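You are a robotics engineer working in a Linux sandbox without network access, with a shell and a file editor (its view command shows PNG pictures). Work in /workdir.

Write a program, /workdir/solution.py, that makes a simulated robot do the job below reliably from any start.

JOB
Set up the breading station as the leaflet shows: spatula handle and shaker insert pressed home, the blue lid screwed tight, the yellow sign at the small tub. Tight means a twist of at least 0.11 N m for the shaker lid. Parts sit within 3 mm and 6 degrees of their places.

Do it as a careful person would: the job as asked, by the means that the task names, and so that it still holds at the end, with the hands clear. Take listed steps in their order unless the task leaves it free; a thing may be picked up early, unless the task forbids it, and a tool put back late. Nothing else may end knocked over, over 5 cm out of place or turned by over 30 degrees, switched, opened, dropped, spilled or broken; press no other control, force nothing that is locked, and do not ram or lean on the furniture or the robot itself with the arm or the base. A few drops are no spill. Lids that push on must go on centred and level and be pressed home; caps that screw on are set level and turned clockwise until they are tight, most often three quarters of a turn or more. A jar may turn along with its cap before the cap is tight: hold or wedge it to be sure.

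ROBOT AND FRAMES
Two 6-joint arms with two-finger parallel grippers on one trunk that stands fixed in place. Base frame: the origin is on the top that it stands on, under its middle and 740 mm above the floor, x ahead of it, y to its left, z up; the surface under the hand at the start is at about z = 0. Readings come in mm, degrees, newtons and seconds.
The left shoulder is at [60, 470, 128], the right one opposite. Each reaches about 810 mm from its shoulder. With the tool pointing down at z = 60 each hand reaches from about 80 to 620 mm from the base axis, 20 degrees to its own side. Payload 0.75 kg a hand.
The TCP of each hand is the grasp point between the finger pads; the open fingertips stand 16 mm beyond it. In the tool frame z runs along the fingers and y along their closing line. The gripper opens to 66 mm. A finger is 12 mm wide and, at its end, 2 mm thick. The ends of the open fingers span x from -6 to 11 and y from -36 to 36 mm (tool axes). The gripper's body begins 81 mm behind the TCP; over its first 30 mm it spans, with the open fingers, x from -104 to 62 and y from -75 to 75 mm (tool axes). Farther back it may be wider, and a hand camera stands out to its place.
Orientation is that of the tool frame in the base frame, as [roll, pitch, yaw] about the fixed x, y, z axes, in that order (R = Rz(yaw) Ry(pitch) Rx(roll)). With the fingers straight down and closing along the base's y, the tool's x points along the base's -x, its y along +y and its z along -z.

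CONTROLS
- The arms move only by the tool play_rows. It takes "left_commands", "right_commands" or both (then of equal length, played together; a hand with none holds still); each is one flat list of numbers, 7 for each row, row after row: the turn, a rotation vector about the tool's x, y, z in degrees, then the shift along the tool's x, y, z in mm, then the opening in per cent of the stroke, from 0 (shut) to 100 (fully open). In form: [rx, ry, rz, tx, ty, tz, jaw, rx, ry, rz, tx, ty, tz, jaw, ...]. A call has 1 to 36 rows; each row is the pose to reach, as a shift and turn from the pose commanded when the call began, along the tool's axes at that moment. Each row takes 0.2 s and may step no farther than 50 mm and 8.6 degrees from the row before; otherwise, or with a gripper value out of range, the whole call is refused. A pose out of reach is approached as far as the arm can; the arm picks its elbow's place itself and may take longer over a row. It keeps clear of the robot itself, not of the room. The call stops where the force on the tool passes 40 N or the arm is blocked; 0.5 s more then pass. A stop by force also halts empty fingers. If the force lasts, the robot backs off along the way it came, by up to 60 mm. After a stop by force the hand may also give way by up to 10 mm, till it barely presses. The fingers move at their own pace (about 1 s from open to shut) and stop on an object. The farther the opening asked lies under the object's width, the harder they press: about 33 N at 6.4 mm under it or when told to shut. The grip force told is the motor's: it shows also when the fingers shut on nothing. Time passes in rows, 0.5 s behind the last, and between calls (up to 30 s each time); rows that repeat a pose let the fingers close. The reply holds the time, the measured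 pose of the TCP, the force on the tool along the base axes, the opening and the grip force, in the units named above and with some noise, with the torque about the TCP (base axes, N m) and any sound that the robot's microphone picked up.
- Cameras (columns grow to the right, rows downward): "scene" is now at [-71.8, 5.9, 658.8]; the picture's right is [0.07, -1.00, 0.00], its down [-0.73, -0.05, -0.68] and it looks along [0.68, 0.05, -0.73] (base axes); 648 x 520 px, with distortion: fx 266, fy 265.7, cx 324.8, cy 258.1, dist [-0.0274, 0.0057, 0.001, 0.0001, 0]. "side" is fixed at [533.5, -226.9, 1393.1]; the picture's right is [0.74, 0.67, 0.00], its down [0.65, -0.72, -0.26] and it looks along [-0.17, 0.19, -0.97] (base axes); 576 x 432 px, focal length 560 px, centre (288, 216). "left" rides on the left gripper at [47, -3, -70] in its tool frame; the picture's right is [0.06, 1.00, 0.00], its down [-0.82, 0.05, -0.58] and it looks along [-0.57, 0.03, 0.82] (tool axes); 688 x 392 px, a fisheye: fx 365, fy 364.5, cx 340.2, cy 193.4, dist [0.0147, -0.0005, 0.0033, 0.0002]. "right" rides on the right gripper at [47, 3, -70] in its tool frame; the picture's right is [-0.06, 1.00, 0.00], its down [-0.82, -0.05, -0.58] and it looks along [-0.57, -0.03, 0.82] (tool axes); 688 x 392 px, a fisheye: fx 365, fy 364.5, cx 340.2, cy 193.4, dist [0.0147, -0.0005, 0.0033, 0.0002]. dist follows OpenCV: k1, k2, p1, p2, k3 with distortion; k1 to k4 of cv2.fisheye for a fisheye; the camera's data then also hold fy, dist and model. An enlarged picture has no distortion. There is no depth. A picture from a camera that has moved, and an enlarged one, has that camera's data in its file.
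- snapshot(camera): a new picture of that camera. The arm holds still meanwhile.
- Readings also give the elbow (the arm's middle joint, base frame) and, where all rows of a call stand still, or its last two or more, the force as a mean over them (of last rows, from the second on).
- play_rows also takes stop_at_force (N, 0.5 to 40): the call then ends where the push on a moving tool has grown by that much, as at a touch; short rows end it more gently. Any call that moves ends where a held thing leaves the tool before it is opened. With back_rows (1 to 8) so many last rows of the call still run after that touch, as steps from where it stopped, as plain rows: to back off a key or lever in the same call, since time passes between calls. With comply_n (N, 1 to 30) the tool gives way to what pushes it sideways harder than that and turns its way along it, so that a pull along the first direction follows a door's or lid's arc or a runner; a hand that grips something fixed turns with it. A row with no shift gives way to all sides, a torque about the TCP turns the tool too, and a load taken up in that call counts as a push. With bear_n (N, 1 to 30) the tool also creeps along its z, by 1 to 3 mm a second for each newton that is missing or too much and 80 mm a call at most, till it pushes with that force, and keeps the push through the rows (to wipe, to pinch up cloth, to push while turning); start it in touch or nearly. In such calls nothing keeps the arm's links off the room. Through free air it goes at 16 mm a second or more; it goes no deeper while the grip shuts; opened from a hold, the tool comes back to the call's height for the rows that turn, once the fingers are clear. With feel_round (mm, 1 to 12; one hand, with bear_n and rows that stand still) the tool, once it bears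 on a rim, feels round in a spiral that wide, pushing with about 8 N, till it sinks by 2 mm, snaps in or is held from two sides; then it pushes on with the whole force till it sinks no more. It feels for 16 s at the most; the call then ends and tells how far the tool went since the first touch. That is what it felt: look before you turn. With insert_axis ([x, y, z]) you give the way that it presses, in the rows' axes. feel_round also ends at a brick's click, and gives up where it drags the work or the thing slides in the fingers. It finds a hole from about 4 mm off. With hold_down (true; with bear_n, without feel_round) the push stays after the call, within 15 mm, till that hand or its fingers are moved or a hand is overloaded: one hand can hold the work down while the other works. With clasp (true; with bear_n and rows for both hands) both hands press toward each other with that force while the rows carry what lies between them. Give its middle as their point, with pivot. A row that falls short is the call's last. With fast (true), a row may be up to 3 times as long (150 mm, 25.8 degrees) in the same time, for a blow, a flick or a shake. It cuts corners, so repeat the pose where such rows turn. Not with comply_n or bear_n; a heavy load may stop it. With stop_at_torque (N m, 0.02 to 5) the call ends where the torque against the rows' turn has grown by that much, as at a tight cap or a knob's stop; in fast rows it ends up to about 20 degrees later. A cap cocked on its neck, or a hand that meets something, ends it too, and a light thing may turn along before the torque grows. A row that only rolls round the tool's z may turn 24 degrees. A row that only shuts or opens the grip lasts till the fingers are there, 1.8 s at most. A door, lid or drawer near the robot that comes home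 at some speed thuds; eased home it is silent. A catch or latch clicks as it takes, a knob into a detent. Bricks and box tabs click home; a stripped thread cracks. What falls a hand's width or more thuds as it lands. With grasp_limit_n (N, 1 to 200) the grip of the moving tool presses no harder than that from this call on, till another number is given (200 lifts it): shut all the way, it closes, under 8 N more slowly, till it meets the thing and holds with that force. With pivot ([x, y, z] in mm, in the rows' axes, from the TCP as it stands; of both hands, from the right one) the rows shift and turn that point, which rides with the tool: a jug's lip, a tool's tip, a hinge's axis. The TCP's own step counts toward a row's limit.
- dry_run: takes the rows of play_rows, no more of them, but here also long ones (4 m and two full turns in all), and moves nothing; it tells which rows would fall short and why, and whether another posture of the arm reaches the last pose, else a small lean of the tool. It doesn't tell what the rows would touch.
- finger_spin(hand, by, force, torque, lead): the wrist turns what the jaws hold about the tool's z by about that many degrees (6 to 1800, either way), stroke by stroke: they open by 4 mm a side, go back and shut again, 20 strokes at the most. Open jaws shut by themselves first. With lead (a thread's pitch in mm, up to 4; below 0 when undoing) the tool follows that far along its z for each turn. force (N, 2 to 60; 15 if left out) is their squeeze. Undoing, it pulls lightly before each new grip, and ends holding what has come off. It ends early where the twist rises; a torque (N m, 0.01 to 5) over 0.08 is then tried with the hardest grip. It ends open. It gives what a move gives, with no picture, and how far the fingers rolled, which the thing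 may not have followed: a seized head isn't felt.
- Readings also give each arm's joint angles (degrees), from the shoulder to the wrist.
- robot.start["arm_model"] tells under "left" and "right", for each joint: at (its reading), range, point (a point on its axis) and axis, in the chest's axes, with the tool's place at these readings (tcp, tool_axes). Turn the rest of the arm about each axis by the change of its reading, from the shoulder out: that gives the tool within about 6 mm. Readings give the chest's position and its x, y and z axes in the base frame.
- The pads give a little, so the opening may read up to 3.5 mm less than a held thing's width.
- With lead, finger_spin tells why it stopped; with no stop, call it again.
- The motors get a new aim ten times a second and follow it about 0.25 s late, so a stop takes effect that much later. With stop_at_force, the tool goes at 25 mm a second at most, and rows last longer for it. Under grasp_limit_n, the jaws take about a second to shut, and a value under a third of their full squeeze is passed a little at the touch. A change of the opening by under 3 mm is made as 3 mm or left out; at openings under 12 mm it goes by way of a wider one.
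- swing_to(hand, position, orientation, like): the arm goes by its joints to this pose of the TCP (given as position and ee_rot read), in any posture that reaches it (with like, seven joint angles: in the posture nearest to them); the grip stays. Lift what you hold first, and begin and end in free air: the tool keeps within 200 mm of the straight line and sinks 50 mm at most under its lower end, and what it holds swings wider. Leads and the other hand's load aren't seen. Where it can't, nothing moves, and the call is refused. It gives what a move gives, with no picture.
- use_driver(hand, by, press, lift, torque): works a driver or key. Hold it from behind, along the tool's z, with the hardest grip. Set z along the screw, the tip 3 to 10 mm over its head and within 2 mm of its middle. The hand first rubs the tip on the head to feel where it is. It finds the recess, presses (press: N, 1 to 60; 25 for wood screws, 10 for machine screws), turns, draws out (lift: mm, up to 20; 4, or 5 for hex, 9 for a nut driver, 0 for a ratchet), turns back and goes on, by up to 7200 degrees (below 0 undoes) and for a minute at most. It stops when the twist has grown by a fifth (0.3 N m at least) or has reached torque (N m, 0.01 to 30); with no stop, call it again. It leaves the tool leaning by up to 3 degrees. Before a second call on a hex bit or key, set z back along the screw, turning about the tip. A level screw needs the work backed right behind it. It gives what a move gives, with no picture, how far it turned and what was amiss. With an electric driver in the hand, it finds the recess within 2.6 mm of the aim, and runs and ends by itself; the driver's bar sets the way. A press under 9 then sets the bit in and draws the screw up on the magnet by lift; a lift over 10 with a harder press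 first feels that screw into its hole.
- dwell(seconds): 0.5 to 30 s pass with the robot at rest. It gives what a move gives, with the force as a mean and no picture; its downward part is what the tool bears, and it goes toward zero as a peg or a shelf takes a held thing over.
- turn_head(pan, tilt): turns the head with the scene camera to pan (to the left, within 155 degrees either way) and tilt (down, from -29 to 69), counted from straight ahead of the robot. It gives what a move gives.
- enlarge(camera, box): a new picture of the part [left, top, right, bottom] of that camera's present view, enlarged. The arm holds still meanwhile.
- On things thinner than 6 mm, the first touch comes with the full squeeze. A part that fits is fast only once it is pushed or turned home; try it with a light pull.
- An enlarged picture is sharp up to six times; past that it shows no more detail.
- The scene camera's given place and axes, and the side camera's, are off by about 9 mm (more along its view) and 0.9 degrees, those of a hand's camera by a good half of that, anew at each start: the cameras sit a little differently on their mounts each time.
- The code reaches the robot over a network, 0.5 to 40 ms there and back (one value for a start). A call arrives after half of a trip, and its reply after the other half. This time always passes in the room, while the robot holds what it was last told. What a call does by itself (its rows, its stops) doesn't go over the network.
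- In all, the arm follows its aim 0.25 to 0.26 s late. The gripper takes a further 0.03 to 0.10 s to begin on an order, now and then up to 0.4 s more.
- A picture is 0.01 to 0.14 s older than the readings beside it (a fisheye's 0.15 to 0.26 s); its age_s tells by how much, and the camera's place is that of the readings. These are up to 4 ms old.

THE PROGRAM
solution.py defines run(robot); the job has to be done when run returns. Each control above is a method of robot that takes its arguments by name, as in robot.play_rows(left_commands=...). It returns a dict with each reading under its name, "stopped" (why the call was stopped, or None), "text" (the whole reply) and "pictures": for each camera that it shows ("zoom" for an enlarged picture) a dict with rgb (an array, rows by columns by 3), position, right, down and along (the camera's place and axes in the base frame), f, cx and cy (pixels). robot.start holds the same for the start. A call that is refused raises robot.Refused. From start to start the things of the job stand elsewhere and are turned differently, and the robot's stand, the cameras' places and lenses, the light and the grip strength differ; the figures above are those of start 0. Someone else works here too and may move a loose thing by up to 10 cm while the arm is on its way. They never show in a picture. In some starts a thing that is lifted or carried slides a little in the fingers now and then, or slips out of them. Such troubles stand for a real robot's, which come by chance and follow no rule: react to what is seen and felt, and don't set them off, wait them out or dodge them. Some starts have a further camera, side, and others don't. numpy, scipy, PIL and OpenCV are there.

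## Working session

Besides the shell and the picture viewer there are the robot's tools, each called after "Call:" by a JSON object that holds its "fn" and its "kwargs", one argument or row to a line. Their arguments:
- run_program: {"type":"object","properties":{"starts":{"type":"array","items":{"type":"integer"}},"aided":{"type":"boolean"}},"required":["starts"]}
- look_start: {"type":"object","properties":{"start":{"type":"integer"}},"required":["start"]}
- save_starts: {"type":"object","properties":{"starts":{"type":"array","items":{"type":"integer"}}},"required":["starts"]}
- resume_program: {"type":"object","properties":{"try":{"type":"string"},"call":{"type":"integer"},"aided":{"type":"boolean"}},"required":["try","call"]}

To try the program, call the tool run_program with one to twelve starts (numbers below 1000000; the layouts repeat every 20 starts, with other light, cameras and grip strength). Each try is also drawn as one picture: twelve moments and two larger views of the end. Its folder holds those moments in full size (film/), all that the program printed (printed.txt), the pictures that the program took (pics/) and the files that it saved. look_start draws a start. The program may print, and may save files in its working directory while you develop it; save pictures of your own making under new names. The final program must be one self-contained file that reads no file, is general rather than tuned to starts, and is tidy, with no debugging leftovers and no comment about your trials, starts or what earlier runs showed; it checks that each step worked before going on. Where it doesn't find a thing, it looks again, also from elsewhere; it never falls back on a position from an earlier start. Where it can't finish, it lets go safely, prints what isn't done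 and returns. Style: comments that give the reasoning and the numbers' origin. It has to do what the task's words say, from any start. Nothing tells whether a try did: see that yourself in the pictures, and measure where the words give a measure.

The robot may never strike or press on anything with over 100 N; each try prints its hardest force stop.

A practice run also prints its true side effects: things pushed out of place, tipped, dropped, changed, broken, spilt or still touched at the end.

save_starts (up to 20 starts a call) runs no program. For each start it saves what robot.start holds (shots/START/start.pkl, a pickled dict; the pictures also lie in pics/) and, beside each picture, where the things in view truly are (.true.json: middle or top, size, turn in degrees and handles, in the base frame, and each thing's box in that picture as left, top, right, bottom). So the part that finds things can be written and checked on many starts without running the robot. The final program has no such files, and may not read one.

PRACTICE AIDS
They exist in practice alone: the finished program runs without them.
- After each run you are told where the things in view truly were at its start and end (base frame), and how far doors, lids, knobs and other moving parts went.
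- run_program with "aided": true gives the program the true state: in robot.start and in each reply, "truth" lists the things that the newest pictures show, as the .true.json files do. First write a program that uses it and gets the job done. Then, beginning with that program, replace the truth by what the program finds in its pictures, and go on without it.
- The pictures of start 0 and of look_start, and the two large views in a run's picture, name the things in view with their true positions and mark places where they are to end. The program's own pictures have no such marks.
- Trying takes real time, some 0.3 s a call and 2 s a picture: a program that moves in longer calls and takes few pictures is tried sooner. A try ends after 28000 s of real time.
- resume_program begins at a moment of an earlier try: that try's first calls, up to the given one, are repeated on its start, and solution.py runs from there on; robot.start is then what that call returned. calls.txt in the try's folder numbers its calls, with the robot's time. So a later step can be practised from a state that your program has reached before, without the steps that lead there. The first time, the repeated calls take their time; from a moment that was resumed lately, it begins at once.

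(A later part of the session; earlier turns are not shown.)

```bash
cd /workdir; cat src/f_arm.py src/g_sight.py
```

```text
# ---------------------------------------------------------------------------------------------
# The arms. "Joints" are always the true angles; the readings lack the zeros that the belief finds.
# ---------------------------------------------------------------------------------------------

class Trouble(Exception):
    """A step did not go as planned."""


class Arm:
    def __init__(self, cell, name):
        self.cell, self.name, self.camera = cell, name, name + " camera"
        start, belief = cell.robot.start, cell.belief
        self.model = Kinematics(start["arm_model"][name], np.array(start["chest position"]))
        self.linkage = Linkage(name + " foot", self.model)
        self.take(start)
        self.mount = inverse(self.reading) @ Lens(start["pictures"][name]).stated
        # Spreads of the errors of foot, joint zeros, link lengths and camera mount, as calibrations of both arms gave them.
        foot, axes = carried(-self.model.shoulder), in_axes(self.mount)
        belief.put(name + " foot", Frame(None, np.eye(4)), foot @ scatter_of(3, 3, 3, 0.45, 0.45, 0.45) @ foot.T)
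        belief.put(name, self.linkage, scatter_of(1.1, 1.1, 1.1, 2.4, 1.4, 2.4, 1.3, 1.3))
        belief.put(self.camera, Frame(name, self.mount), axes @ scatter_of(3, 3, 5.5, 0.36, 0.36, 0.36) @ axes.T)
        self.heading, self.jaw, self.grasp, self.held_at = np.zeros(6), self.opening, None, 0.0
        self.command = self.command_for(self.joints, self.heading)

    def take(self, reply):
        angles = Rotation.from_euler("xyz", reply[self.name + "_ee_rot"], degrees=True)
        self.reading = pose(reply[self.name + "_position"], angles.as_matrix())
        self.linkage.reading = self.model.joints(self.reading)
        self.opening = reply[self.name + "_grip_width"]

    @property
    def joints(self):
        return self.linkage.joints

    @property
    def tool(self):
        return self.cell.belief.pose(self.name)

    @property
    def load(self):
        return next((name for name in THINGS if name in self.cell.belief.frames and self.cell.belief.frames[name].parent == self.name), None)

    def tool_at(self, joints):
        return self.cell.belief.pose(self.linkage.parent) @ self.linkage.true.tool(joints)

    def joints_for(self, tool):
        return self.linkage.true.joints(inverse(self.cell.belief.pose(self.linkage.parent)) @ tool)

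    def within(self, tool, span):
        """Whether the wrist would be no farther than this from the shoulder."""
        return np.linalg.norm(tool[:3, 3] - tool[:3, 2] * self.model.hand - self.model.shoulder) < span

    def strain(self, joints):
        """0 in an easy posture, rising toward a straight or folded elbow, a straight wrist or a joint's end."""
        reading = joints - self.linkage.zeros
        spare = np.minimum(reading - self.model.limits[:, 0], self.model.limits[:, 1] - reading).min()
        shares = np.array([(70 - reading[2]) / 36, (reading[2] - 135) / 20, (40 - reading[4]) / 22, (25 - spare) / 19])
        return np.inf if shares.max() > 1 else 3 * (np.maximum(shares, 0) ** 2).sum()

    def blocks(self, joints, opening):
        """The fingers' blocks, and those of the gripper's body and the two links."""
        tool, points, axes = self.linkage.true.chain(joints)
        links = [beam(points[k], points[k + 1], axes[1], 80, 90) for k in (1, 2)]
        foot = self.cell.belief.pose(self.linkage.parent)
        return apply(foot @ tool, finger_blocks(round(opening))), apply(foot, np.r_[apply(tool, BODY), links])

    def command_for(self, joints, heading):
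        """What the motors must be told so that the joints come to rest here after moving in the given directions.
        They sag in proportion to the moment arms of upper arm, forearm and hand (in m), and friction holds them
        back by a band; both were fitted to readings of slow moves."""
        tool, points, axes = self.model.chain(joints)
        masses = np.array([points[1:3].mean(0), points[2:4].mean(0), apply(tool, [-8, 0, -110])])
        beyond = np.arange(6)[:, None] < [2, 4, 6]
        moment = (np.einsum("ijk,ik->ij", np.cross(masses - points[:, None], -Z), axes) * beyond).sum(1) / 1000
        band = np.array([0.22, 0.18 + 0.57 * abs(moment[1]), 0.5, 0.12, 0.1, 0.3])
        return joints - self.linkage.zeros - moment * [0, 1.24, 1.38, 3.2, 4.1, -4.0] + band * heading

    def play(self, commands, **options):
        start = inverse(self.model.tool(self.command))
        steps = [start @ self.model.tool(command) for command in commands]
        rows = [np.r_[turn_of(step), step[:3, 3], np.clip(100 * self.jaw / STROKE, 0, 100)] for step in steps]
        reply = self.cell.call("play_rows", **{self.name + "_commands": np.ravel(rows).tolist()}, **options)
        stopped = reply["stopped"] or next((key for key in reply if "out of reach" in key), None)
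        # After a stop the motors just hold the arm where it is.
        self.command = self.command_for(self.joints, 0.0) if stopped else commands[-1]
        self.cell.check_loads()
        return stopped

    def spaced(self, stations, step, angle=7.0):
        """Joint angles from the first station (left out) to the last, with the tool's steps within the limits."""
        out = []
        for a, b in zip(stations, stations[1:]):
            rates = np.array([self.model.jacobian(a + (b - a) * share) @ (b - a) for share in (0, 0.25, 0.5, 0.75, 1)])
            count = 1.05 * (np.linalg.norm(rates.reshape(-1, 2, 3), axis=2) / [step, angle]).max()
            out += list(np.linspace(a, b, int(count) + 2)[1:])
        return out

    def follow(self, stations, step=40.0, touching=False, **options):
        """Runs through joint stations at step mm a row. Returns why it was stopped, or None."""
        path = self.spaced([self.joints] + list(stations), step, min(7.0, step / 2))
        while path:
            # The rows of one call are all counted from its start, so an error in the command grows with the way.
            before, start, commands = self.joints, self.tool, [self.command]
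            at = before
            while path and len(commands) < 25 and np.linalg.norm(difference(start, self.tool_at(at))[3:]) < 125:
                self.heading = np.where(np.abs(path[0] - at) > 0.01, np.sign(path[0] - at), self.heading)
                at = path.pop(0)
                commands += self.spaced([commands[-1], self.command_for(at, self.heading)], 49.0, 8.3)
            stopped = self.play(commands[1:], **options)
            note(f"         lag {difference(self.tool_at(at), self.tool).round(1)}")  #DBG
            if stopped:
                return stopped
            if not touching:
                # In free air the tool ends within 8 mm of its aim 99 times in 100, and hardly ever beyond 11.
                if np.linalg.norm(difference(self.tool_at(at), self.tool)[:3]) > 13:
                    self.ease()
                    return "it lags"
                self.resync(np.abs(self.joints - before) > 0.15)
        return None

    def resync(self, sliding=True):
        """A joint that has just slid lies at the edge of its band, and any other within it; that tells the command."""
        ahead, behind = self.command_for(self.joints, 1.5), self.command_for(self.joints, -1.5)
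        self.command = np.where(sliding, self.command_for(self.joints, self.heading), np.clip(self.command, behind, ahead))

    def line(self, goal, start=None):
        """Joint stations along a straight way of the tool."""
        start = self.tool if start is None else start
        count = int(np.linalg.norm(goal[:3, 3] - start[:3, 3]) / 25) + 1
        return [self.joints_for(between(start, goal, (k + 1) / count)) for k in range(count)]

    def nudge(self, shift, point):
        """A fine shift, in free air, of a point that rides with the tool. The wrist's joints stick and slip by half a
        degree, so only the three big joints move."""
        rates = carried(point - self.tool[:3, 3]) @ self.linkage.true.jacobian(self.joints)
        before, change = self.joints, np.r_[np.linalg.solve(rates[:3, :3], shift), 0, 0, 0]
        moving = np.abs(change) > 0.04
        # A joint that turns back overshoots if it is given its whole band at once.
        heading = np.sign(change) * np.where(np.sign(change) == self.heading, 1.0, 0.75)
        goal = np.where(moving, self.command_for(before + change, heading), self.command)
        if self.play(self.spaced([self.command, goal], 5.0) + [goal]):
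            raise Trouble(f"the {self.name} hand met something")
        went = (self.joints - before) * np.sign(change)
        note(f"         nudge {change[:3].round(2)} went {went[:3].round(2)} rev {(moving & (np.sign(change) != self.heading))[:3].astype(int)}")  #DBG
        sliding = moving & (went > 0.07)
        self.heading = np.where(sliding, np.sign(change), self.heading)
        self.resync(sliding)

    def settle_at(self, goal, tolerance, point):
        """Brings a point (tool axes) to where it lies with the tool at goal, within a tolerance across and one in height."""
        for _ in range(6):
            at = apply(self.tool, point)
            miss = apply(goal, point) - at
            note(f"      settle {self.name} {miss.round(1)} turn {difference(self.tool, goal)[3:].round(1)}")  #DBG
            if np.linalg.norm(miss / np.repeat(tolerance, (2, 1))) < 1:
                break
            self.nudge(0.85 * miss, at)

    def downward(self):
        """Straight down as the rows must give it: in the axes of the commanded tool, which lacks the joints' zeros."""
        down = np.r_[-self.cell.belief.pose(self.linkage.parent)[2, :3], 0, 0, 0]
        rates = self.model.jacobian(self.joints - self.linkage.zeros) @ np.linalg.solve(self.linkage.true.jacobian(self.joints), down)
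        return (unit(rates[:3]) @ self.model.tool(self.command)[:3, :3]).tolist()

    def bear(self, force, rows=5, **options):
        """Presses straight down with a force; the push stays till it is eased."""
        return self.play([self.command] * rows, bear_n=force, insert_axis=self.downward(), **options)

    def ease(self):
        """Takes all push off the tool, which would else spring on by up to 25 mm when the fingers open.
        The robot does that itself at a stop, so the hand creeps down to the lightest touch."""
        down = np.linalg.solve(self.linkage.true.jacobian(self.joints), np.r_[-Z, 0, 0, 0])
        before = self.joints
        if not self.play([self.command + down * way for way in np.arange(1, 9) * 0.8], stop_at_force=0.5):
            self.heading = np.sign(down)
            self.resync((self.joints - before) * self.heading > 0.15)

    def grip(self, opening, **options):
        self.jaw = opening
        self.play([self.command] * 2, **options)


# ---------------------------------------------------------------------------------------------
# Sight: taking pictures, following known things in them, and seeking things that are not known.
# ---------------------------------------------------------------------------------------------

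GOOD_MATCH = 0.45  # true matches mostly reach 0.5 to 0.9, chance ones stay under 0.37
SUPPORTS = {"board": BOARD_TOP, "utensil tray": TRAY_FLOOR, "tub tray": TRAY_FLOOR}
FURNITURE = (*SUPPORTS, "leaflet")
SIGNS = ("yellow sign", "orange sign")
IN_STANDS = ("spatula head", "spatula handle", *SIGNS)  # these may lean a little
WORK_MIDDLE = np.array([400.0, 0, 0])  # of the table's part that the arms reach


class Cell:
    """The robot with its belief."""

    def __init__(self, robot):
        self.robot, self.belief, self.at_rest, self.sounds = robot, Belief(), True, ""
        self.doubtful = []  # things that are no longer where the belief has them, in the order in which they went
        self.arms = {name: Arm(self, name) for name in ("left", "right")}
        self.lenses = {name: Lens(robot.start["pictures"][name]) for name in ("scene", "left", "right")}
        self.belief.put("head", Frame(None, self.lenses["scene"].stated), np.zeros((6, 6)))
        self.belief.put("scene camera", Frame("head", np.eye(4)), scatter_of(6, 6, 10, 0.7, 0.7, 0.7))

    def call(self, control, **arguments):
        try:
            reply = getattr(self.robot, control)(**arguments)
        except self.robot.Refused as refusal:
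            raise Trouble(f"{control} was refused: {refusal}") from refusal
        for arm in self.arms.values():
            before = arm.linkage.reading
            arm.take(reply)
            # What the error model leaves out grows with the way that the joints have gone.
            way = np.abs(arm.linkage.reading - before).sum()
            self.belief.loosen(arm.name, way / 100 * scatter_of(0.04, 0.04, 0.04, 0.08, 0.08, 0.08, 0, 0))
        self.at_rest = control == "dwell"
        self.sounds += str(reply.get("heard", ""))
        return reply

    def check_loads(self):
        """Fingers that have shut farther than on their load have lost it. Till it is found again the belief has it
        on the ground straight below."""
        for arm in self.arms.values():
            name = arm.load
            if name and arm.opening < max(arm.held_at - 4, arm.held_at / 2):
                self.belief.hang(name, None)
                corners = self.corners(name)
                self.belief.frames[name].local[2, 3] -= corners[:, 2].min() - self.ground(corners).max()
                self.lose(name)
                raise Trouble(f"the {name} slipped out of the fingers")

    def lose(self, name):
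        if name not in self.doubtful:
            self.doubtful.append(name)

    def other(self, arm):
        return self.arms["left" if arm.name == "right" else "right"]

    def picture(self, camera, around=None):
        """A picture, enlarged about some points if they are given; its pose is the belief's frame "view"."""
        if not self.at_rest:
            self.call("dwell", seconds=0.5)  # the arm still creeps by half a millimetre when a move returns
            self.check_loads()
        box = None if around is None else self.box(camera, around)
        if box is None:
            picture = Picture(self.robot.snapshot(camera=camera)["pictures"][camera])
        else:
            picture = Picture(self.robot.enlarge(camera=camera, box=box)["pictures"]["zoom"])
        if camera == "scene" and box is None:
            self.belief.frames["head"].local = picture.stated
        nominal = self.belief.pose("head") if camera == "scene" else self.arms[camera].reading @ self.arms[camera].mount
        aim = pose(rotation=(inverse(nominal) @ picture.stated)[:3, :3])
        shake = (0.05, 0.01) if camera == "scene" else (0.25, 0.07)
        self.belief.put("view", Frame(camera + " camera", aim), scatter_of(*np.repeat(shake, 3)))
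        note_picture(self, camera, picture)  #DBG
        return picture

    def box(self, camera, points):
        lens, local = self.lenses[camera], apply(inverse(self.belief.pose(camera + " camera")), points)
        pixels = lens.project(local)
        half = np.maximum(np.ptp(pixels, axis=0) / 2 + 6, lens.size.min() / 12)
        if local[:, 2].min() < 20 or half.max() > 0.45 * lens.size.min():
            return None
        middle = np.clip((pixels.min(0) + pixels.max(0)) / 2, half, lens.size - half)
        return np.r_[middle - half, middle + half].tolist()

    def corners(self, name, margin=0.0):
        thing = THINGS[name]
        return apply(self.belief.pose(name), thing.corners + margin * np.sign(thing.corners - thing.middle))

    def screens(self, but, behind):
        """Faces of all that may hide something, but for one thing or pair of fingers and the arm behind the camera."""
        faces = [apply(self.belief.pose(name), THINGS[name].shape.faces) for name in self.belief.things()
                 if name != but and name not in self.doubtful]
        for arm in self.arms.values():
            if arm.name != but:
                faces.append(apply(arm.tool, finger_shape(arm.opening).faces))
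            if arm is not behind:
                faces.append(faces_of(arm.blocks(arm.joints, arm.opening)[1]))
        return np.concatenate(faces)

    def screens_in_view(self, but):
        behind = next((arm for arm in self.arms.values() if self.belief.rides_on("view", arm.name)), None)
        return apply(inverse(self.belief.pose("view")), self.screens(but, behind))

    def keep(self, picture, name):
        """The newest picture as a view in which to hunt for a thing."""
        likely = picture.tinted(TINTS[name]) if name in TINTS else np.full(picture.size[::-1], 0.2)
        return View(picture, self.belief.pose("view"), self.screens_in_view(name), likely)

    def fit(self, picture, name, narrow=False):
        """Matches a thing, or a hand's fingers, near where the belief has it. Returns the match and what learn needs."""
        shape = finger_shape(self.arms[name].opening) if name in self.arms else THINGS[name].shape
        place, slope = self.belief.relative(name, "view")
        # No shape is exact, so each view of it has a small error of its own.
        own = (0.35, 0.4) if name in self.arms else (1.2, 0.3) if name in (*STANDS, "leaflet") else (0.15, 0.12)
        scatter = slope @ self.belief.covariance @ slope.T + scatter_of(*np.repeat(own, 3))
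        if narrow:
            found = Match(picture, shape, place, scatter, self.screens_in_view(name), np.zeros(6))
        else:
            found = match(picture, shape, place, scatter, self.screens_in_view(name))
        note_match(self, picture, name, found, place)  #DBG
        return found, slope, scatter

    def observe(self, picture, name, least=GOOD_MATCH):
        """Learns from a thing in a picture. True if it is there, False if it is not, None if the picture cannot tell."""
        found, slope, scatter = self.fit(picture, name)
        if found is None or found.count < 25:
            return None
        if found.merit < least - 0.01 or found.surprise > 40:
            return False
        self.belief.learn(slope, scatter, found.information, found.evidence)
        return True

    def look(self, camera, names, around=None):
        picture = self.picture(camera, around)
        return {name: self.observe(picture, name) for name in names if name in self.belief.frames}

    def is_over(self, support, points):
        if support not in self.belief.frames:
            return np.zeros(len(points), bool)
        return (np.abs(apply(inverse(self.belief.pose(support)), points)[:, :2]) < THINGS[support].high[:2]).all(1)

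    def support_at(self, point):
        return next((name for name in SUPPORTS if self.is_over(name, point[None])[0]), None)

    def ground(self, points):
        """Height of the table, tray or board at some points."""
        return np.max([level * self.is_over(name, points) for name, level in SUPPORTS.items()], axis=0)

    def candidates(self, picture, name, middle, radius):
        """Upright poses within a circle of the table where a thing's colour and outline fit the picture.
        Each comes with its score and with the coarseness of the grid that was tried."""
        thing, view = THINGS[name], inverse(self.belief.pose("view"))
        pixel = apply(view, np.r_[middle[:2], 0])[2] / picture.focal[0]
        cell = int(2 ** np.clip(np.round(np.log2(np.sort(thing.high - thing.low)[1] / pixel / 16)), 1, 4))
        pitch = cell * pixel
        ticks = np.arange(-radius, radius + 1, pitch)
        grid = np.array(np.meshgrid(ticks, ticks, 0)).reshape(3, -1).T
        grid = grid[np.linalg.norm(grid, axis=1) <= radius] + np.r_[middle[:2], 0]
        ground = self.ground(grid)
        if name in FURNITURE:
            grid = grid[(ground == 0) & (np.abs(grid[:, 0] - WORK_MIDDLE[0]) < 300)]
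        else:
            grid[:, 2] = ground
        grid = grid[picture.inside(picture.project(apply(view, grid + thing.middle)))]
        if name in TINTS and len(grid):
            spots = np.outer([0.2, 0.5, 0.8], Z) * thing.high[2]
            pixels = picture.project(apply(view, grid[:, None] + spots))
            tint = cv2.blur(picture.tinted(TINTS[name]), (3 * cell,) * 2 if name in FURNITURE else (3, 3))
            grid = grid[tint[tuple(np.clip(pixels, 0, picture.size - 1).astype(int).T[::-1])].max(0) > 0.3]
        turns = int(np.radians(thing.period) * np.linalg.norm(thing.high[:2]) / 1.25 / pitch) + 1
        found = []
        for yaw in np.arange(turns if len(grid) else 0) * thing.period / turns:
            turned, anchor = pose(rotation=Z * yaw), np.median(grid, axis=0)
            place = view @ shifted(turned, anchor)
            outline = Outline(picture, thing.shape, place, np.zeros((0, 4, 3)), count=120, margin=-500)
            if len(outline.points) < 12:
                continue
            shifts = (grid - anchor) @ view[:3, :3].T
            better = np.argsort(-outline.slid_scores(place, shifts, cell, every=4))[:100 + len(grid) // 20]
            scores = outline.slid_scores(place, shifts[better], cell)
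            found += [(scores[k], shifted(turned, grid[better[k]]), (pitch, thing.period / turns)) for k in np.argsort(-scores)[:12]]
        return found

    def seek(self, picture, name, middle, radius, tries=4):
        """The best pose for a thing in a picture as (quality, pose), or None. The belief is left as it was."""
        found = sorted(self.candidates(picture, name, middle, radius), key=lambda candidate: -candidate[0])
        tried, best = [], None
        for score, guess, (pitch, step) in found:
            corners = apply(guess, THINGS[name].corners)
            if any(np.linalg.norm(corners - other, axis=1).max() < 3 * pitch for other in tried) or self.taken(name, guess, 1.5 * pitch):
                continue
            if len(tried) == tries or (best and score < 0.75 * found[0][0]):
                break
            tried.append(corners)
            fit = self.try_at(picture, name, guess, pitch, step)
            note(f"      seek {name} {guess[:3, 3].round()} {yaw_of(guess):.0f} {score:.2f} -> {fit[0]:.2f}")  #DBG
            if fit[0] > (best[0] if best else GOOD_MATCH):
                best = fit
        return best

    def try_at(self, picture, name, guess, shift, yaw):
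        """Quality and pose of a thing's best match near a guess that may be off by some shift and yaw."""
        known, view = self.belief.traced("view")
        # The guess takes up the camera's error across the table, but not that of its height and tilt.
        slope = np.diag([0, 0, 1, 1, 1, 0]) @ carried(guess[:3, 3] - known[:3, 3]) @ view
        scatter = slope @ self.belief.covariance @ slope.T + scatter_of(0.7 * shift, 0.7 * shift, 1, 1, 1, 0.7 * yaw + 0.1)
        place = inverse(known) @ guess
        fit = match(picture, THINGS[name].shape, place, in_axes(known).T @ scatter @ in_axes(known), self.screens_in_view(name), keep=1)
        return (0.0, guess) if fit is None or fit.count < 25 else (fit.quality, known @ moved(place, fit.step))

    def colour_at(self, picture, name, place):
        """0 to 1: how far the picture has a thing's colour where its upper half would be."""
        spots = apply(inverse(self.belief.pose("view")) @ place, np.outer([0.6, 0.7, 0.8, 0.9], Z) * THINGS[name].high[2])
        return float(picture.sample(picture.tinted(TINTS[name]), picture.project(spots)[None]).mean())

    def taken(self, name, place, slack):
        """Whether a thing at this pose would lie in another one; trays, board and leaflet don't share any ground."""
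        if name in FURNITURE:
            others = [apply(self.belief.pose(other), THINGS[other].corners * [1, 1, 50]) for other in self.belief.things()
                      if other != name and other in FURNITURE]
            return bool(others) and least_gap(apply(place, THINGS[name].corners * [1, 1, 50])[None], np.array(others)) < -10 - slack
        others = self.belief.blocks([other for other in self.belief.things() if other not in (name, *SUPPORTS, *self.doubtful)])
        return len(others) > 0 and least_gap(apply(place, THINGS[name].blocks), others) < -4 - slack

    def enter(self, picture, name, place):
        """Puts a thing that was found into the belief, as well known as the picture shows it and resting on its ground."""
        view = self.belief.pose("view")
        self.belief.put(name, Frame("view", inverse(view) @ place), scatter_of(8, 8, 15, 2, 2, 2))
        found, slope, scatter = self.fit(picture, name, narrow=True)
        if found.count:
            self.belief.learn(slope, scatter, found.information, found.evidence)
        self.belief.hang(name, None)
        place = self.belief.pose(name)
        height = 0 if name in FURNITURE else self.ground(place[None, :3, 3])[0]
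        play = (0.2, 0.05, 0.05) if name in FURNITURE else (0.6, 1.5, 1.5) if name in IN_STANDS else (0.6, 0.3, 0.3)
        self.belief.assume(name, None, flat_pose(*place[:2, 3], height, yaw_of(place)), scatter_of(1e3, 1e3, *play, 1e3))
        if name not in FURNITURE:
            self.belief.hang(name, self.support_at(place[:3, 3]))
        note(f"   enter {name} {self.belief.pose(name)[:3, 3].round(1)} {yaw_of(self.belief.pose(name)):.1f}")  #DBG
```

```bash
cd /workdir; cat src/h_plan.py
```

```text
# ---------------------------------------------------------------------------------------------
# Planning: which hand takes a thing how, and by which way an arm gets somewhere.
# ---------------------------------------------------------------------------------------------

class Grasp:
    """The tool in a thing's axes. The fingers close along closing and reach depth past point; lean turns them
    about the closing line, away from straight down. Open, they stand wider than the thing by play."""

    def __init__(self, point, closing, width, depth, lean, cost=0.0, play=22.0):
        closing = unit(closing)
        along = turn(closing * lean) @ unit(closing * closing[2] - Z + 1e-6 * X)
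        axes = np.c_[np.cross(closing, along), closing, along]
        self.pad = np.array([3.0, 0, TIP - depth])  # the fingers' ends lie 3 mm toward the camera
        self.pose = pose(point - axes @ self.pad, axes)
        self.width, self.cost, self.kind, self.spin, self.sink = width, cost + (lean / 70) ** 2, self, 0, 0.0
        self.opening, self.release = min(width + play, STROKE), width + 8

    def hand(self, opening=None):
        return apply(self.pose, np.r_[finger_blocks(round(opening or self.opening)), BODY])

    def spun(self, angle):
        out = copy.copy(self)
        out.pose, out.spin = pose(rotation=Z * angle) @ self.pose, self.spin + angle
        return out

    def as_held(self, local):
        """The grasp as it has turned out, with the thing at this pose in the tool's axes."""
        out = copy.copy(self)
        out.pose, out.cost, out.kind, out.spin = inverse(local), 0.0, out, 0
        return out


def leans(most, step):
    return np.arange(-most, most + 1, step)


def wall_grasps(side, height):
    outward = [0, 1, -4.5 / (height - 6)]
    return [Grasp([along, side / 2 - 2.7, height - 11], np.multiply(outward, way), 2.7, 10, lean, abs(along) / 15)
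            for along in (0, -15, 15) for way in (1, -1) for lean in leans(45, 15)]


def sign_grasps():
    return ([Grasp([0, 0, 30], X, 50, 8, lean, 0.5) for lean in leans(50, 10)]
            + [Grasp([along, 0, 36], Y, 5, depth, lean, (12 - depth) / 5 + abs(along) / 30)
               for along in (0, -16, 16) for depth in (4, 12) for lean in leans(48, 12)])


GRASPS = {
    "spatula head": [Grasp([along, 0, 63], Y, 10.9, 8, lean, abs(along) / 40) for along in (0, -15, 15) for lean in leans(60, 10)]
    + [Grasp([0, 0, 62], X, 47.6, 8, lean, 1.0) for lean in leans(60, 15)],
    "spatula handle": [Grasp([0, 0, height], Y, 6, 10, lean, height / 100) for height in (55, 70, 90, 120, 155) for lean in leans(90, 15)],
    "shaker": [Grasp([0, 0, 50], Y, 49.5, 12, lean) for lean in leans(60, 10)],
    "insert": [Grasp([0, 0, 7], Y, 39, 3, lean, abs(lean) / 20) for lean in leans(36, 6)],
    "lid": [Grasp([0, 0, 15], Y, 49.2, 8, lean, abs(lean) / 30) for lean in leans(36, 6)],
    "sifter": [Grasp([0, 0, 48], Y, 22.4, 8, lean, abs(lean) / 30) for lean in leans(40, 10)],
    "small tub": wall_grasps(105, 44), "large tub": wall_grasps(130, 50),
    "yellow sign": sign_grasps(), "orange sign": sign_grasps(),
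}
GRASPS = {name: [grasp for grasp in grasps if least_gap(apply(grasp.pose, BODY), THINGS[name].blocks) > 6]
          for name, grasps in GRASPS.items()}


def wall_pinches(side, height):
    return [([along, side / 2 - 2.7, height - 11], [0, way, -4.5 * way / (height - 6)], 2.7) for along in (0, -26, 26) for way in (1, -1)]


ROUND = [turn(Z * angle) @ Y for angle in (0, 30, 60)]
SIGN_PINCHES = ([([0, 0, z], X, 50) for z in (12, 21, 30)] + [([0, 0, 21], way, 42) for way in (Z, -Z)]
                + [([x, 0, z], Y, 5) for x in (0, -18, 18) for z in (8, 34)])
# Where else each part can be pinched, if it has to be: point, closing line and width.
PINCHES = {
    "spatula head": [([0, 0, z], X, 47.6) for z in (25, 42, 62)] + [([x, 0, z], Y, 10.9) for x in (0, -18, 18) for z in (25, 48, 69)],
    "spatula handle": [([0, 0, z], *across) for z in (25, 55, 85, 115, 145) for across in ((X, 14), (Y, 6))],
    "shaker": [([0, 0, z], Y, 49.5) for z in (18, 35, 50)] + [([0, 0, 77], way, 39.4) for way in ROUND],
    "insert": [([0, 0, 5.2], Y, 39)], "lid": [([0, 0, 12], Y, 49.2)],
    "sifter": [([0, 0, 48], way, 22.4) for way in ROUND] + [([0, 50, 4.3], way, 8.6) for way in (Z, -Z)],
    "small tub": wall_pinches(105, 44), "large tub": wall_pinches(130, 50),
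    "yellow sign": SIGN_PINCHES, "orange sign": SIGN_PINCHES,
}


@functools.cache
def odd_grasps(name):
    """Grasps from all sides, for a part that lies anyhow or in a narrow place. Whichever face it lies on, some end
    2.5 mm short of that face; the hand then sinks till it touches before it shuts, to get what it can of a flat thing."""
    thing, out = THINGS[name], []
    for (point, closing, width), lean in itertools.product(PINCHES[name], range(-180, 180, 15)):
        across, _, along = Grasp(point, closing, width, 0, lean).pose[:3, :3].T
        room = np.where(along > 0, thing.high - point, point - thing.low) - 2.5 - 5.2 * np.abs(across)
        short = min(10, *(room / np.maximum(np.abs(along), 1e-6))[np.abs(along) > 0.2])
        for depth, play in itertools.product({10, short}, (22, 9)):
            grasp = Grasp(point, closing, width, depth, lean, play=play)
            # The farther from its middle a thing is held, the more it turns in the fingers.
            grasp.cost = 1 + (10 - depth) / 10 + (play < 10) + np.linalg.norm(point - thing.middle) / 80
            grasp.sink = 3.5 * (depth < 4)
            if depth > -2 and min(least_gap(grasp.hand() - along * back, thing.blocks) for back in (0, 20, 40)) > 1:
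                out.append(grasp)
    return out


# The table and the trunk.
FIXED = np.array([block(2000, 3000, -50, 0, x=500), block(130, 130, 0, 750)])
BACK = pose((0, 0, -45))  # from here the open fingers go in along their length, and to here they draw back


def cheapest(options, surcharge, slack=0.0):
    """The option (bound, ...) with the least bound plus surcharge, which is slow to tell and never below 0."""
    best = np.inf, None
    for option in sorted(options, key=lambda option: option[0]):
        if option[0] >= best[0] - slack:
            break
        cost = option[0] + surcharge(option)
        if cost < best[0]:
            best = cost, option
    return best


def best_few(stances, count):
    """The easiest stances that have room, as (cost, arm, grasp)."""
    roomy = (stance for stance in sorted(stances, key=lambda stance: stance[0]) if stance[3]() < np.inf)
    return [(cost + tight(), arm, grasp) for cost, arm, grasp, tight in itertools.islice(roomy, count)]


def tightness(room):
    return np.inf if room < 1 else 0.3 * max(0.0, 7 - room)


def grouped(stances):
    out = {}
    for stance in stances:
        out.setdefault((stance[1], stance[2].kind), []).append(stance)
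    return out


def gap_between(first, second):
    """The least gap between two hands on one thing, also while one of them comes or goes; their bodies need 15 mm more."""
    gap = least_gap(apply(first.pose, BODY), apply(second.pose, BODY)) - 15
    for a, b in ((first, second), (second, first)):
        for hand in (a.hand(), a.hand(STROKE) + a.pose[:3, :3] @ BACK[:3, 3]):
            gap = min(gap, least_gap(hand, b.hand())) if gap >= 4 else gap
    return gap


class Planner:
    def __init__(self, cell):
        self.cell, self.belief = cell, cell.belief
        self.tried = []  # (thing, arm, tool's pose) of earlier plans; a step that is tried again is tried another way

    def obstacles(self, but=(), arm=None):
        """Blocks of all that stands about, and of the given arm with its load."""
        loose = [name for name in self.belief.things() if name not in but and not any(
            self.belief.rides_on(name, other.name) for other in self.cell.arms.values() if other is not arm)]
        return np.concatenate([FIXED, self.belief.blocks(loose)] + (list(arm.blocks(arm.joints, arm.opening)) if arm else []))

    def room(self, arm, joints, opening, obstacles, load=None):
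        """The least gap to the obstacles; body and links, less well known than the fingers, count as 6 mm thicker.
        As dry runs tell, the robot also keeps its forearms 135 mm from a line 240 mm long across its trunk."""
        fingers, body = arm.blocks(joints, opening)
        if load is not None:
            fingers = np.r_[fingers, apply(arm.tool_at(joints), load)]
        forearm = np.linspace(*arm.model.chain(joints - arm.linkage.zeros)[1][2:4], 8)
        aloof = np.hypot(forearm[:, 0], np.maximum(np.abs(forearm[:, 1]) - 120, 0)).min() - 138
        return min(least_gap(fingers, obstacles), least_gap(body, obstacles, 46) - 6, aloof)

    def stances(self, name, place, rise, obstacles, holds, picking):
        """All ways to hold a thing at a pose and rise above it, as (strain, arm, grasp, tightness)."""
        out = []
        for (arm, base), angle in itertools.product(holds, range(0, 360, THINGS[name].period or 15)):
            grasp = base.spun(angle)
            tool = place @ grasp.pose
            if tool[2, 2] > 0.2 or not arm.within(tool, 600) or apply(tool, np.r_[BODY, finger_blocks(round(grasp.release))])[..., 2].min() < 0:
                continue
            postures = [arm.joints_for(t) for t in (tool, tool @ BACK, shifted(tool, Z * rise))]
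            strain = max(arm.strain(joints) for joints in postures)
            if strain < np.inf:
                opening = grasp.opening if picking else grasp.release
                tight = functools.cache(functools.partial(self.tightness_of, arm, postures, opening, obstacles))
                again = sum((thing, hand) == (name, arm) and np.abs(difference(tool, other)).max() < 20 for thing, hand, other in self.tried)
                out.append((strain + grasp.cost / 2 + 1.5 * again, arm, grasp, tight))
        return out

    def tightness_of(self, arm, postures, opening, obstacles):
        return tightness(min(self.room(arm, *state, obstacles) for state in zip(postures, (opening, STROKE, opening))))

    def transfer(self, name, seat, rises, holder):
        """How to bring a thing to its seat from where it stands or is held: (arm, grasp), the second hand's (arm, grasp,
        meeting place) or None, and the angle by which the thing will sit turned in its seat, as its symmetry allows.
        That angle is None if the second hand only helps the first to a better grasp."""
        obstacles, place = self.obstacles(but=[name]), self.belief.pose(name)
        held = holder and holder.grasp.as_held(self.belief.frames[name].local)
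        for odd in (False, True) if holder or tilt_of(place) < 8 else (True,):
            holds = list(itertools.product(self.cell.arms.values(), GRASPS[name] + (odd_grasps(name) if odd else [])))
            if holder:
                picks, holds = [(0.0, holder, held, lambda: 0.0)], [(holder, held)] + [hold for hold in holds if hold[0] is not holder]
            else:
                picks = self.stances(name, place, rises[0], obstacles, holds, True)
            places = self.stances(name, seat, rises[1], obstacles, holds, False)
            # A sign that stands as it was found keeps its front to the front.
            turned = 0.0 if odd or THINGS[name].period == 0 else np.inf if name in SIGNS else 4.0
            direct = [(a[0] + b[0] + (turned if a[2].spin != b[2].spin else 0), a, b) for kind, group in grouped(picks).items()
                      for a, b in itertools.product(group, [b for b in places if (b[1], b[2].kind) == kind])]
            cost, option = cheapest(direct, lambda option: option[1][3]() + option[2][3]())
            note(f"   plan {name}: odd {odd} {len(picks)} picks {len(places)} places, direct {cost:.1f}")  #DBG
            plan = option and (option[1][1:3], None, option[2][2].spin - option[1][2].spin)
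            plan = self.relay(name, picks, places, obstacles, odd, cost) or plan
            if plan:
                break
        else:
            goals = best_few(places, 12)

            def useful(arm, grasp):
                return 0.0 if any(hand is not arm and gap_between(grasp, last) > 8 for _, hand, last in goals) else np.inf

            helpers = [(grasp.cost, arm, grasp, functools.cache(functools.partial(useful, arm, grasp))) for arm, grasp in holds]
            plan = self.relay(name, picks, helpers, obstacles, True, np.inf)
            if plan is None:
                raise Trouble(f"no hand can bring the {name} to its place")
            plan = (*plan[:2], None)
        first, second, spin = plan
        arm, grasp = (second or first)[:2]
        self.tried += [(name, first[0], place @ first[1].pose), (name, arm, seat @ grasp.spun(spin or 0).pose)]
        return plan

    def relay(self, name, picks, places, obstacles, odd, limit):
        """The best plan with a handover, if it costs less than limit. A second grasp is a second chance of a mishap."""
        if limit < 4:
            return None
        picks, places = (sum((best_few([s for s in stances if s[1] is arm], 70) for arm in self.cell.arms.values()), [])
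                         for stances in (picks, places))
        spins = range(0, 360, THINGS[name].period or 90) if odd else [0]
        pairs = [(3 + a[0] + b[0], a, b, spin) for a in picks for b in places for spin in spins if a[1] is not b[1]]
        plans = {}

        def surcharge(option):
            _, (_, giver, held), (_, taker, grasp), spin = option
            grasp = grasp.spun(-spin)
            gap = gap_between(held, grasp)
            if gap < 4 or len(plans) == 50:
                return np.inf
            price, meeting = self.meeting(name, giver, held, taker, grasp, obstacles, odd)
            plans[option] = (giver, held), (taker, grasp, meeting), spin
            return price + tightness(gap - 3)

        cost, option = cheapest([pair for pair in pairs if pair[0] < limit], surcharge, 0.8 * odd)
        note(f"   plan {name}: handover {cost:.1f} after {len(plans)}")  #DBG
        return plans[option] if cost < limit else None

    def reach_for(self, name, grasps, picking=False):
        """The arm and the grasp, of those given, that get at a thing most easily where it is."""
        holds = list(itertools.product(self.cell.arms.values(), grasps))
        stances = self.stances(name, self.belief.pose(name), 30, self.obstacles(but=[name]), holds, picking)
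        option = cheapest(stances, lambda stance: stance[3]())[1]
        if option is None:
            raise Trouble(f"no hand gets at the {name}")
        self.tried.append((name, option[1], self.belief.pose(name) @ option[2].pose))
        return option[1:3]

    def stroke(self, place, grasps, but):
        """The arm that can best turn a round thing clockwise, and its grasps along that stroke, 10 degrees apart.
        A long stroke is better, up to what one call holds, and so is one with the fingers upright."""
        obstacles, best = self.obstacles(but), (0.0, None, None)
        for arm, base in itertools.product(self.cell.arms.values(), grasps):
            ring = [base.spun(-angle) for angle in range(0, 360, 10)]
            postures = [arm.joints_for(place @ grasp.pose) for grasp in ring]
            free = [arm.within(place @ grasp.pose, 600) and arm.strain(joints) < 1.5 and self.room(arm, joints, STROKE, obstacles) > 8
                    for grasp, joints in zip(ring, postures)]
            for first in range(36):
                run = list(itertools.takewhile(lambda k: free[k] and np.abs(postures[k] - postures[k - 1]).max() < 30,
                                               np.arange(first, first + 13) % 36))
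                merit = run and (len(run) - 1) / (1 + base.cost / 2 + max(arm.strain(postures[k]) for k in run) / 5)
                if run and merit > best[0]:
                    best = merit, arm, [ring[k] for k in run]
        if best[1] is None:
            raise Trouble("no hand can turn the lid")
        return best[1:]

    def meeting(self, name, giver, held, taker, grasp, obstacles, odd):
        """Cost and pose of the thing for handing it from one grasp to another, low over the table's middle. It stays
        upright, or if odd, is turned so that each hand comes from its own side."""
        if odd:
            apart, across = held.pose[:3, 2] - grasp.pose[:3, 2], taker.model.shoulder - giver.model.shoulder
            level = pose(rotation=Rotation.align_vectors([across], [apart])[0].as_matrix()) @ pose(-apply(held.pose, held.pad))
            turns = [pose(Z * 40, Z * yaw) @ pose(rotation=Y * roll) @ level for yaw in (-25, 0, 25) for roll in range(0, 360, 30)]
        else:
            turns = [pose(rotation=Z * yaw) for yaw in range(0, 360, 30)]
        options = []
        for x, y, z, turned in itertools.product((310, 370), (-70, 0, 70), (70, 120), turns):
            place = shifted(turned, (x, y, z))
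            tools = [(giver, place @ held.pose), (taker, place @ grasp.pose)]
            if all(tool[2, 2] < 0.3 and arm.within(tool, 570) for arm, tool in tools):
                postures = [arm.joints_for(tool) for arm, tool in tools]
                options.append((giver.strain(postures[0]) + taker.strain(postures[1]) + (z - 70) / 200, place, postures))

        def surcharge(option):
            _, place, (mine, yours) = option
            load = apply(inverse(held.pose), THINGS[name].blocks)
            roomy = (self.room(giver, mine, held.opening, obstacles, load) > 18 and self.room(taker, yours, grasp.opening, obstacles) > 18
                     and least_gap(giver.blocks(mine, held.opening)[1], taker.blocks(yours, grasp.opening)[1]) > 18)
            # One hand has to come and the other to go, each along its fingers.
            afar = ((arm, arm.joints_for(place @ hold.pose @ BACK @ BACK)) for arm, hold in ((giver, held), (taker, grasp)))
            return 0.0 if roomy and all(self.room(arm, joints, STROKE, obstacles) > 15 for arm, joints in afar) else np.inf

        cost, option = cheapest(options, surcharge)
        return cost, option and option[1]

    def parking(self, arm):
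        """The tool's pose for setting its load down on a free spot: upright if that can be, else with the fingers upright."""
        local, obstacles = self.belief.frames[arm.load].local, self.obstacles(arm=self.cell.other(arm))
        load, options = apply(local, THINGS[arm.load].blocks), []
        for x, y, yaw, upright in itertools.product((190, 260, 330), range(-420, 421, 70), range(0, 360, 45), (True, False)):
            tool = flat_pose(x, y, 0, yaw) @ inverse(local) if upright else tool_down((x, y, 0), yaw)
            corners = apply(tool, load).reshape(-1, 3)
            tool = shifted(tool, Z * (self.cell.ground(corners).max() - corners[:, 2].min()))
            postures = [arm.joints_for(t) for t in (tool, shifted(tool, Z * 20), tool @ BACK)]
            if arm.within(tool, 570):
                options.append((max(map(arm.strain, postures)) + 3 * (not upright) + abs(y - arm.tool[1, 3]) / 200, tool, postures))

        def surcharge(option):
            down, above, _ = option[2]
            return 0.0 if self.room(arm, above, STROKE, obstacles, load) > 12 and self.room(arm, down, STROKE, obstacles) > 0 else np.inf

        option = cheapest(options, surcharge)[1]
        if option is None:
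            raise Trouble(f"there is no free spot for the {arm.load}")
        return option[1]

    def route(self, arm, goal):
        """Joint stations by which an arm gets to the goal's joint angles with 15 mm of room, or failing that with 8.
        Near its ends the way needs no more room than they have."""
        start, obstacles = arm.joints, self.obstacles(arm=self.cell.other(arm))
        opening = arm.opening if arm.load else STROKE
        load = arm.load and apply(self.belief.frames[arm.load].local, THINGS[arm.load].blocks)
        ends = [(arm.tool_at(joints), self.room(arm, joints, opening, obstacles, load)) for joints in (start, goal)]
        if ends[1][1] < -6:
            raise Trouble(f"there is no room where the {arm.name} hand is to go")

        def clear(stations, margin, grace):
            path = arm.spaced(stations, 20.0, 5.0)
            for k in sorted(range(len(path)), key=lambda k: -((k + 1) & -(k + 1))):  # coarse to fine
                tool = arm.tool_at(path[k])
                need = min(room - 1 + 0.2 * max(np.linalg.norm(tool[:3, 3] - end[:3, 3]) - grace, 0) for end, room in ends)
                if self.room(arm, path[k], opening, obstacles, load) < min(margin, need):
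                    return False
            return True

        # A way may leave each end upward or backward along the fingers, and may pass a point off the straight line.
        exits = [[[]] + [[arm.joints_for(tool)] for way in (30, 70, 140) for tool in (shifted(end, Z * way), end @ pose(Z * -way))]
                 for end, _ in ends]
        exits = [[way for way in ways if all(arm.strain(joints) < np.inf for joints in way)] for ways in exits]
        ways, random = [a + b for a, b in itertools.product(*exits)], np.random.default_rng(0)
        for _ in range(300):
            spread = random.uniform(0.2, 1) * np.array([25, 20, 20, 15, 15, 15])
            middle = start + (goal - start) * random.uniform(0.2, 0.8) + [0, -12, 0, 0, 0, 0] + random.normal(size=6) * spread
            if arm.strain(middle) < np.inf:
                first, last = (options[random.integers(len(options))] for options in exits)
                ways.append(first + [middle] + last)
        ways = sorted(([start] + way + [goal] for way in ways),
                      key=lambda way: np.linalg.norm(np.diff(way, axis=0) * [8, 8, 6, 3, 3, 2], axis=1).sum())
        for (margin, grace), stations in itertools.product(((15, 10), (8, 70)), ways):
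            if clear(stations, margin, grace):
                note(f"      route {arm.name} via {len(stations) - 2} margin {margin}; ends {ends[0][1]:.0f} {ends[1][1]:.0f}")  #DBG
                return stations[1:]
        raise Trouble(f"no free way for the {arm.name} hand")

    def aimed(self, arm, target, yaw, dip, distance):
        """The tool's pose that points its camera, which looks 35 degrees aside from the fingers, at a target."""
        tool = tool_down((0, 0, 0), yaw, 55 - dip)
        camera = tool @ self.belief.frames[arm.camera].local
        return shifted(tool, target - camera[:3, 2] * distance - camera[:3, 3])

    def outlook(self, arm, points, dips=(15, 30, 45), eyes=()):
        """Cost and joint angles of a posture from which an arm's camera sees a box of points, across the lines of sight
        of the head and of any other eyes; of the given angles of view, the lowest is best."""
        target, head = points.mean(0), self.belief.pose("scene camera")
        obstacles = np.r_[self.obstacles(arm=self.cell.other(arm)), [points]]
        sights, faces, options = unit(target - np.array([head[:3, 3], *eyes])), self.cell.screens(arm.name, arm), []
        for yaw, dip, distance in itertools.product(range(0, 360, 20), dips, (240, 320, 400)):
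            tool = self.aimed(arm, target, yaw, dip, distance)
            camera, joints = tool @ self.belief.frames[arm.camera].local, arm.joints_for(tool)
            parallel = ((sights @ camera[:3, 2]) ** 2).sum()
            cost = arm.strain(joints) / 3 + 2 * parallel + dip / 60 + distance / 500 + np.abs(joints - arm.joints).max() / 200
            options.append((cost, joints, camera))

        def surcharge(option):
            _, joints, camera = option
            if self.room(arm, joints, STROKE, obstacles) < 35:
                return np.inf
            own = faces_of(np.concatenate(arm.blocks(joints, STROKE)))
            return sum(4 * hidden(apply(inverse(eye), points), apply(inverse(eye), screens)).mean()
                       for eye, screens in ((camera, faces), (head, own)))

        cost, option = cheapest(options, surcharge)
        return cost, option and option[1]
```

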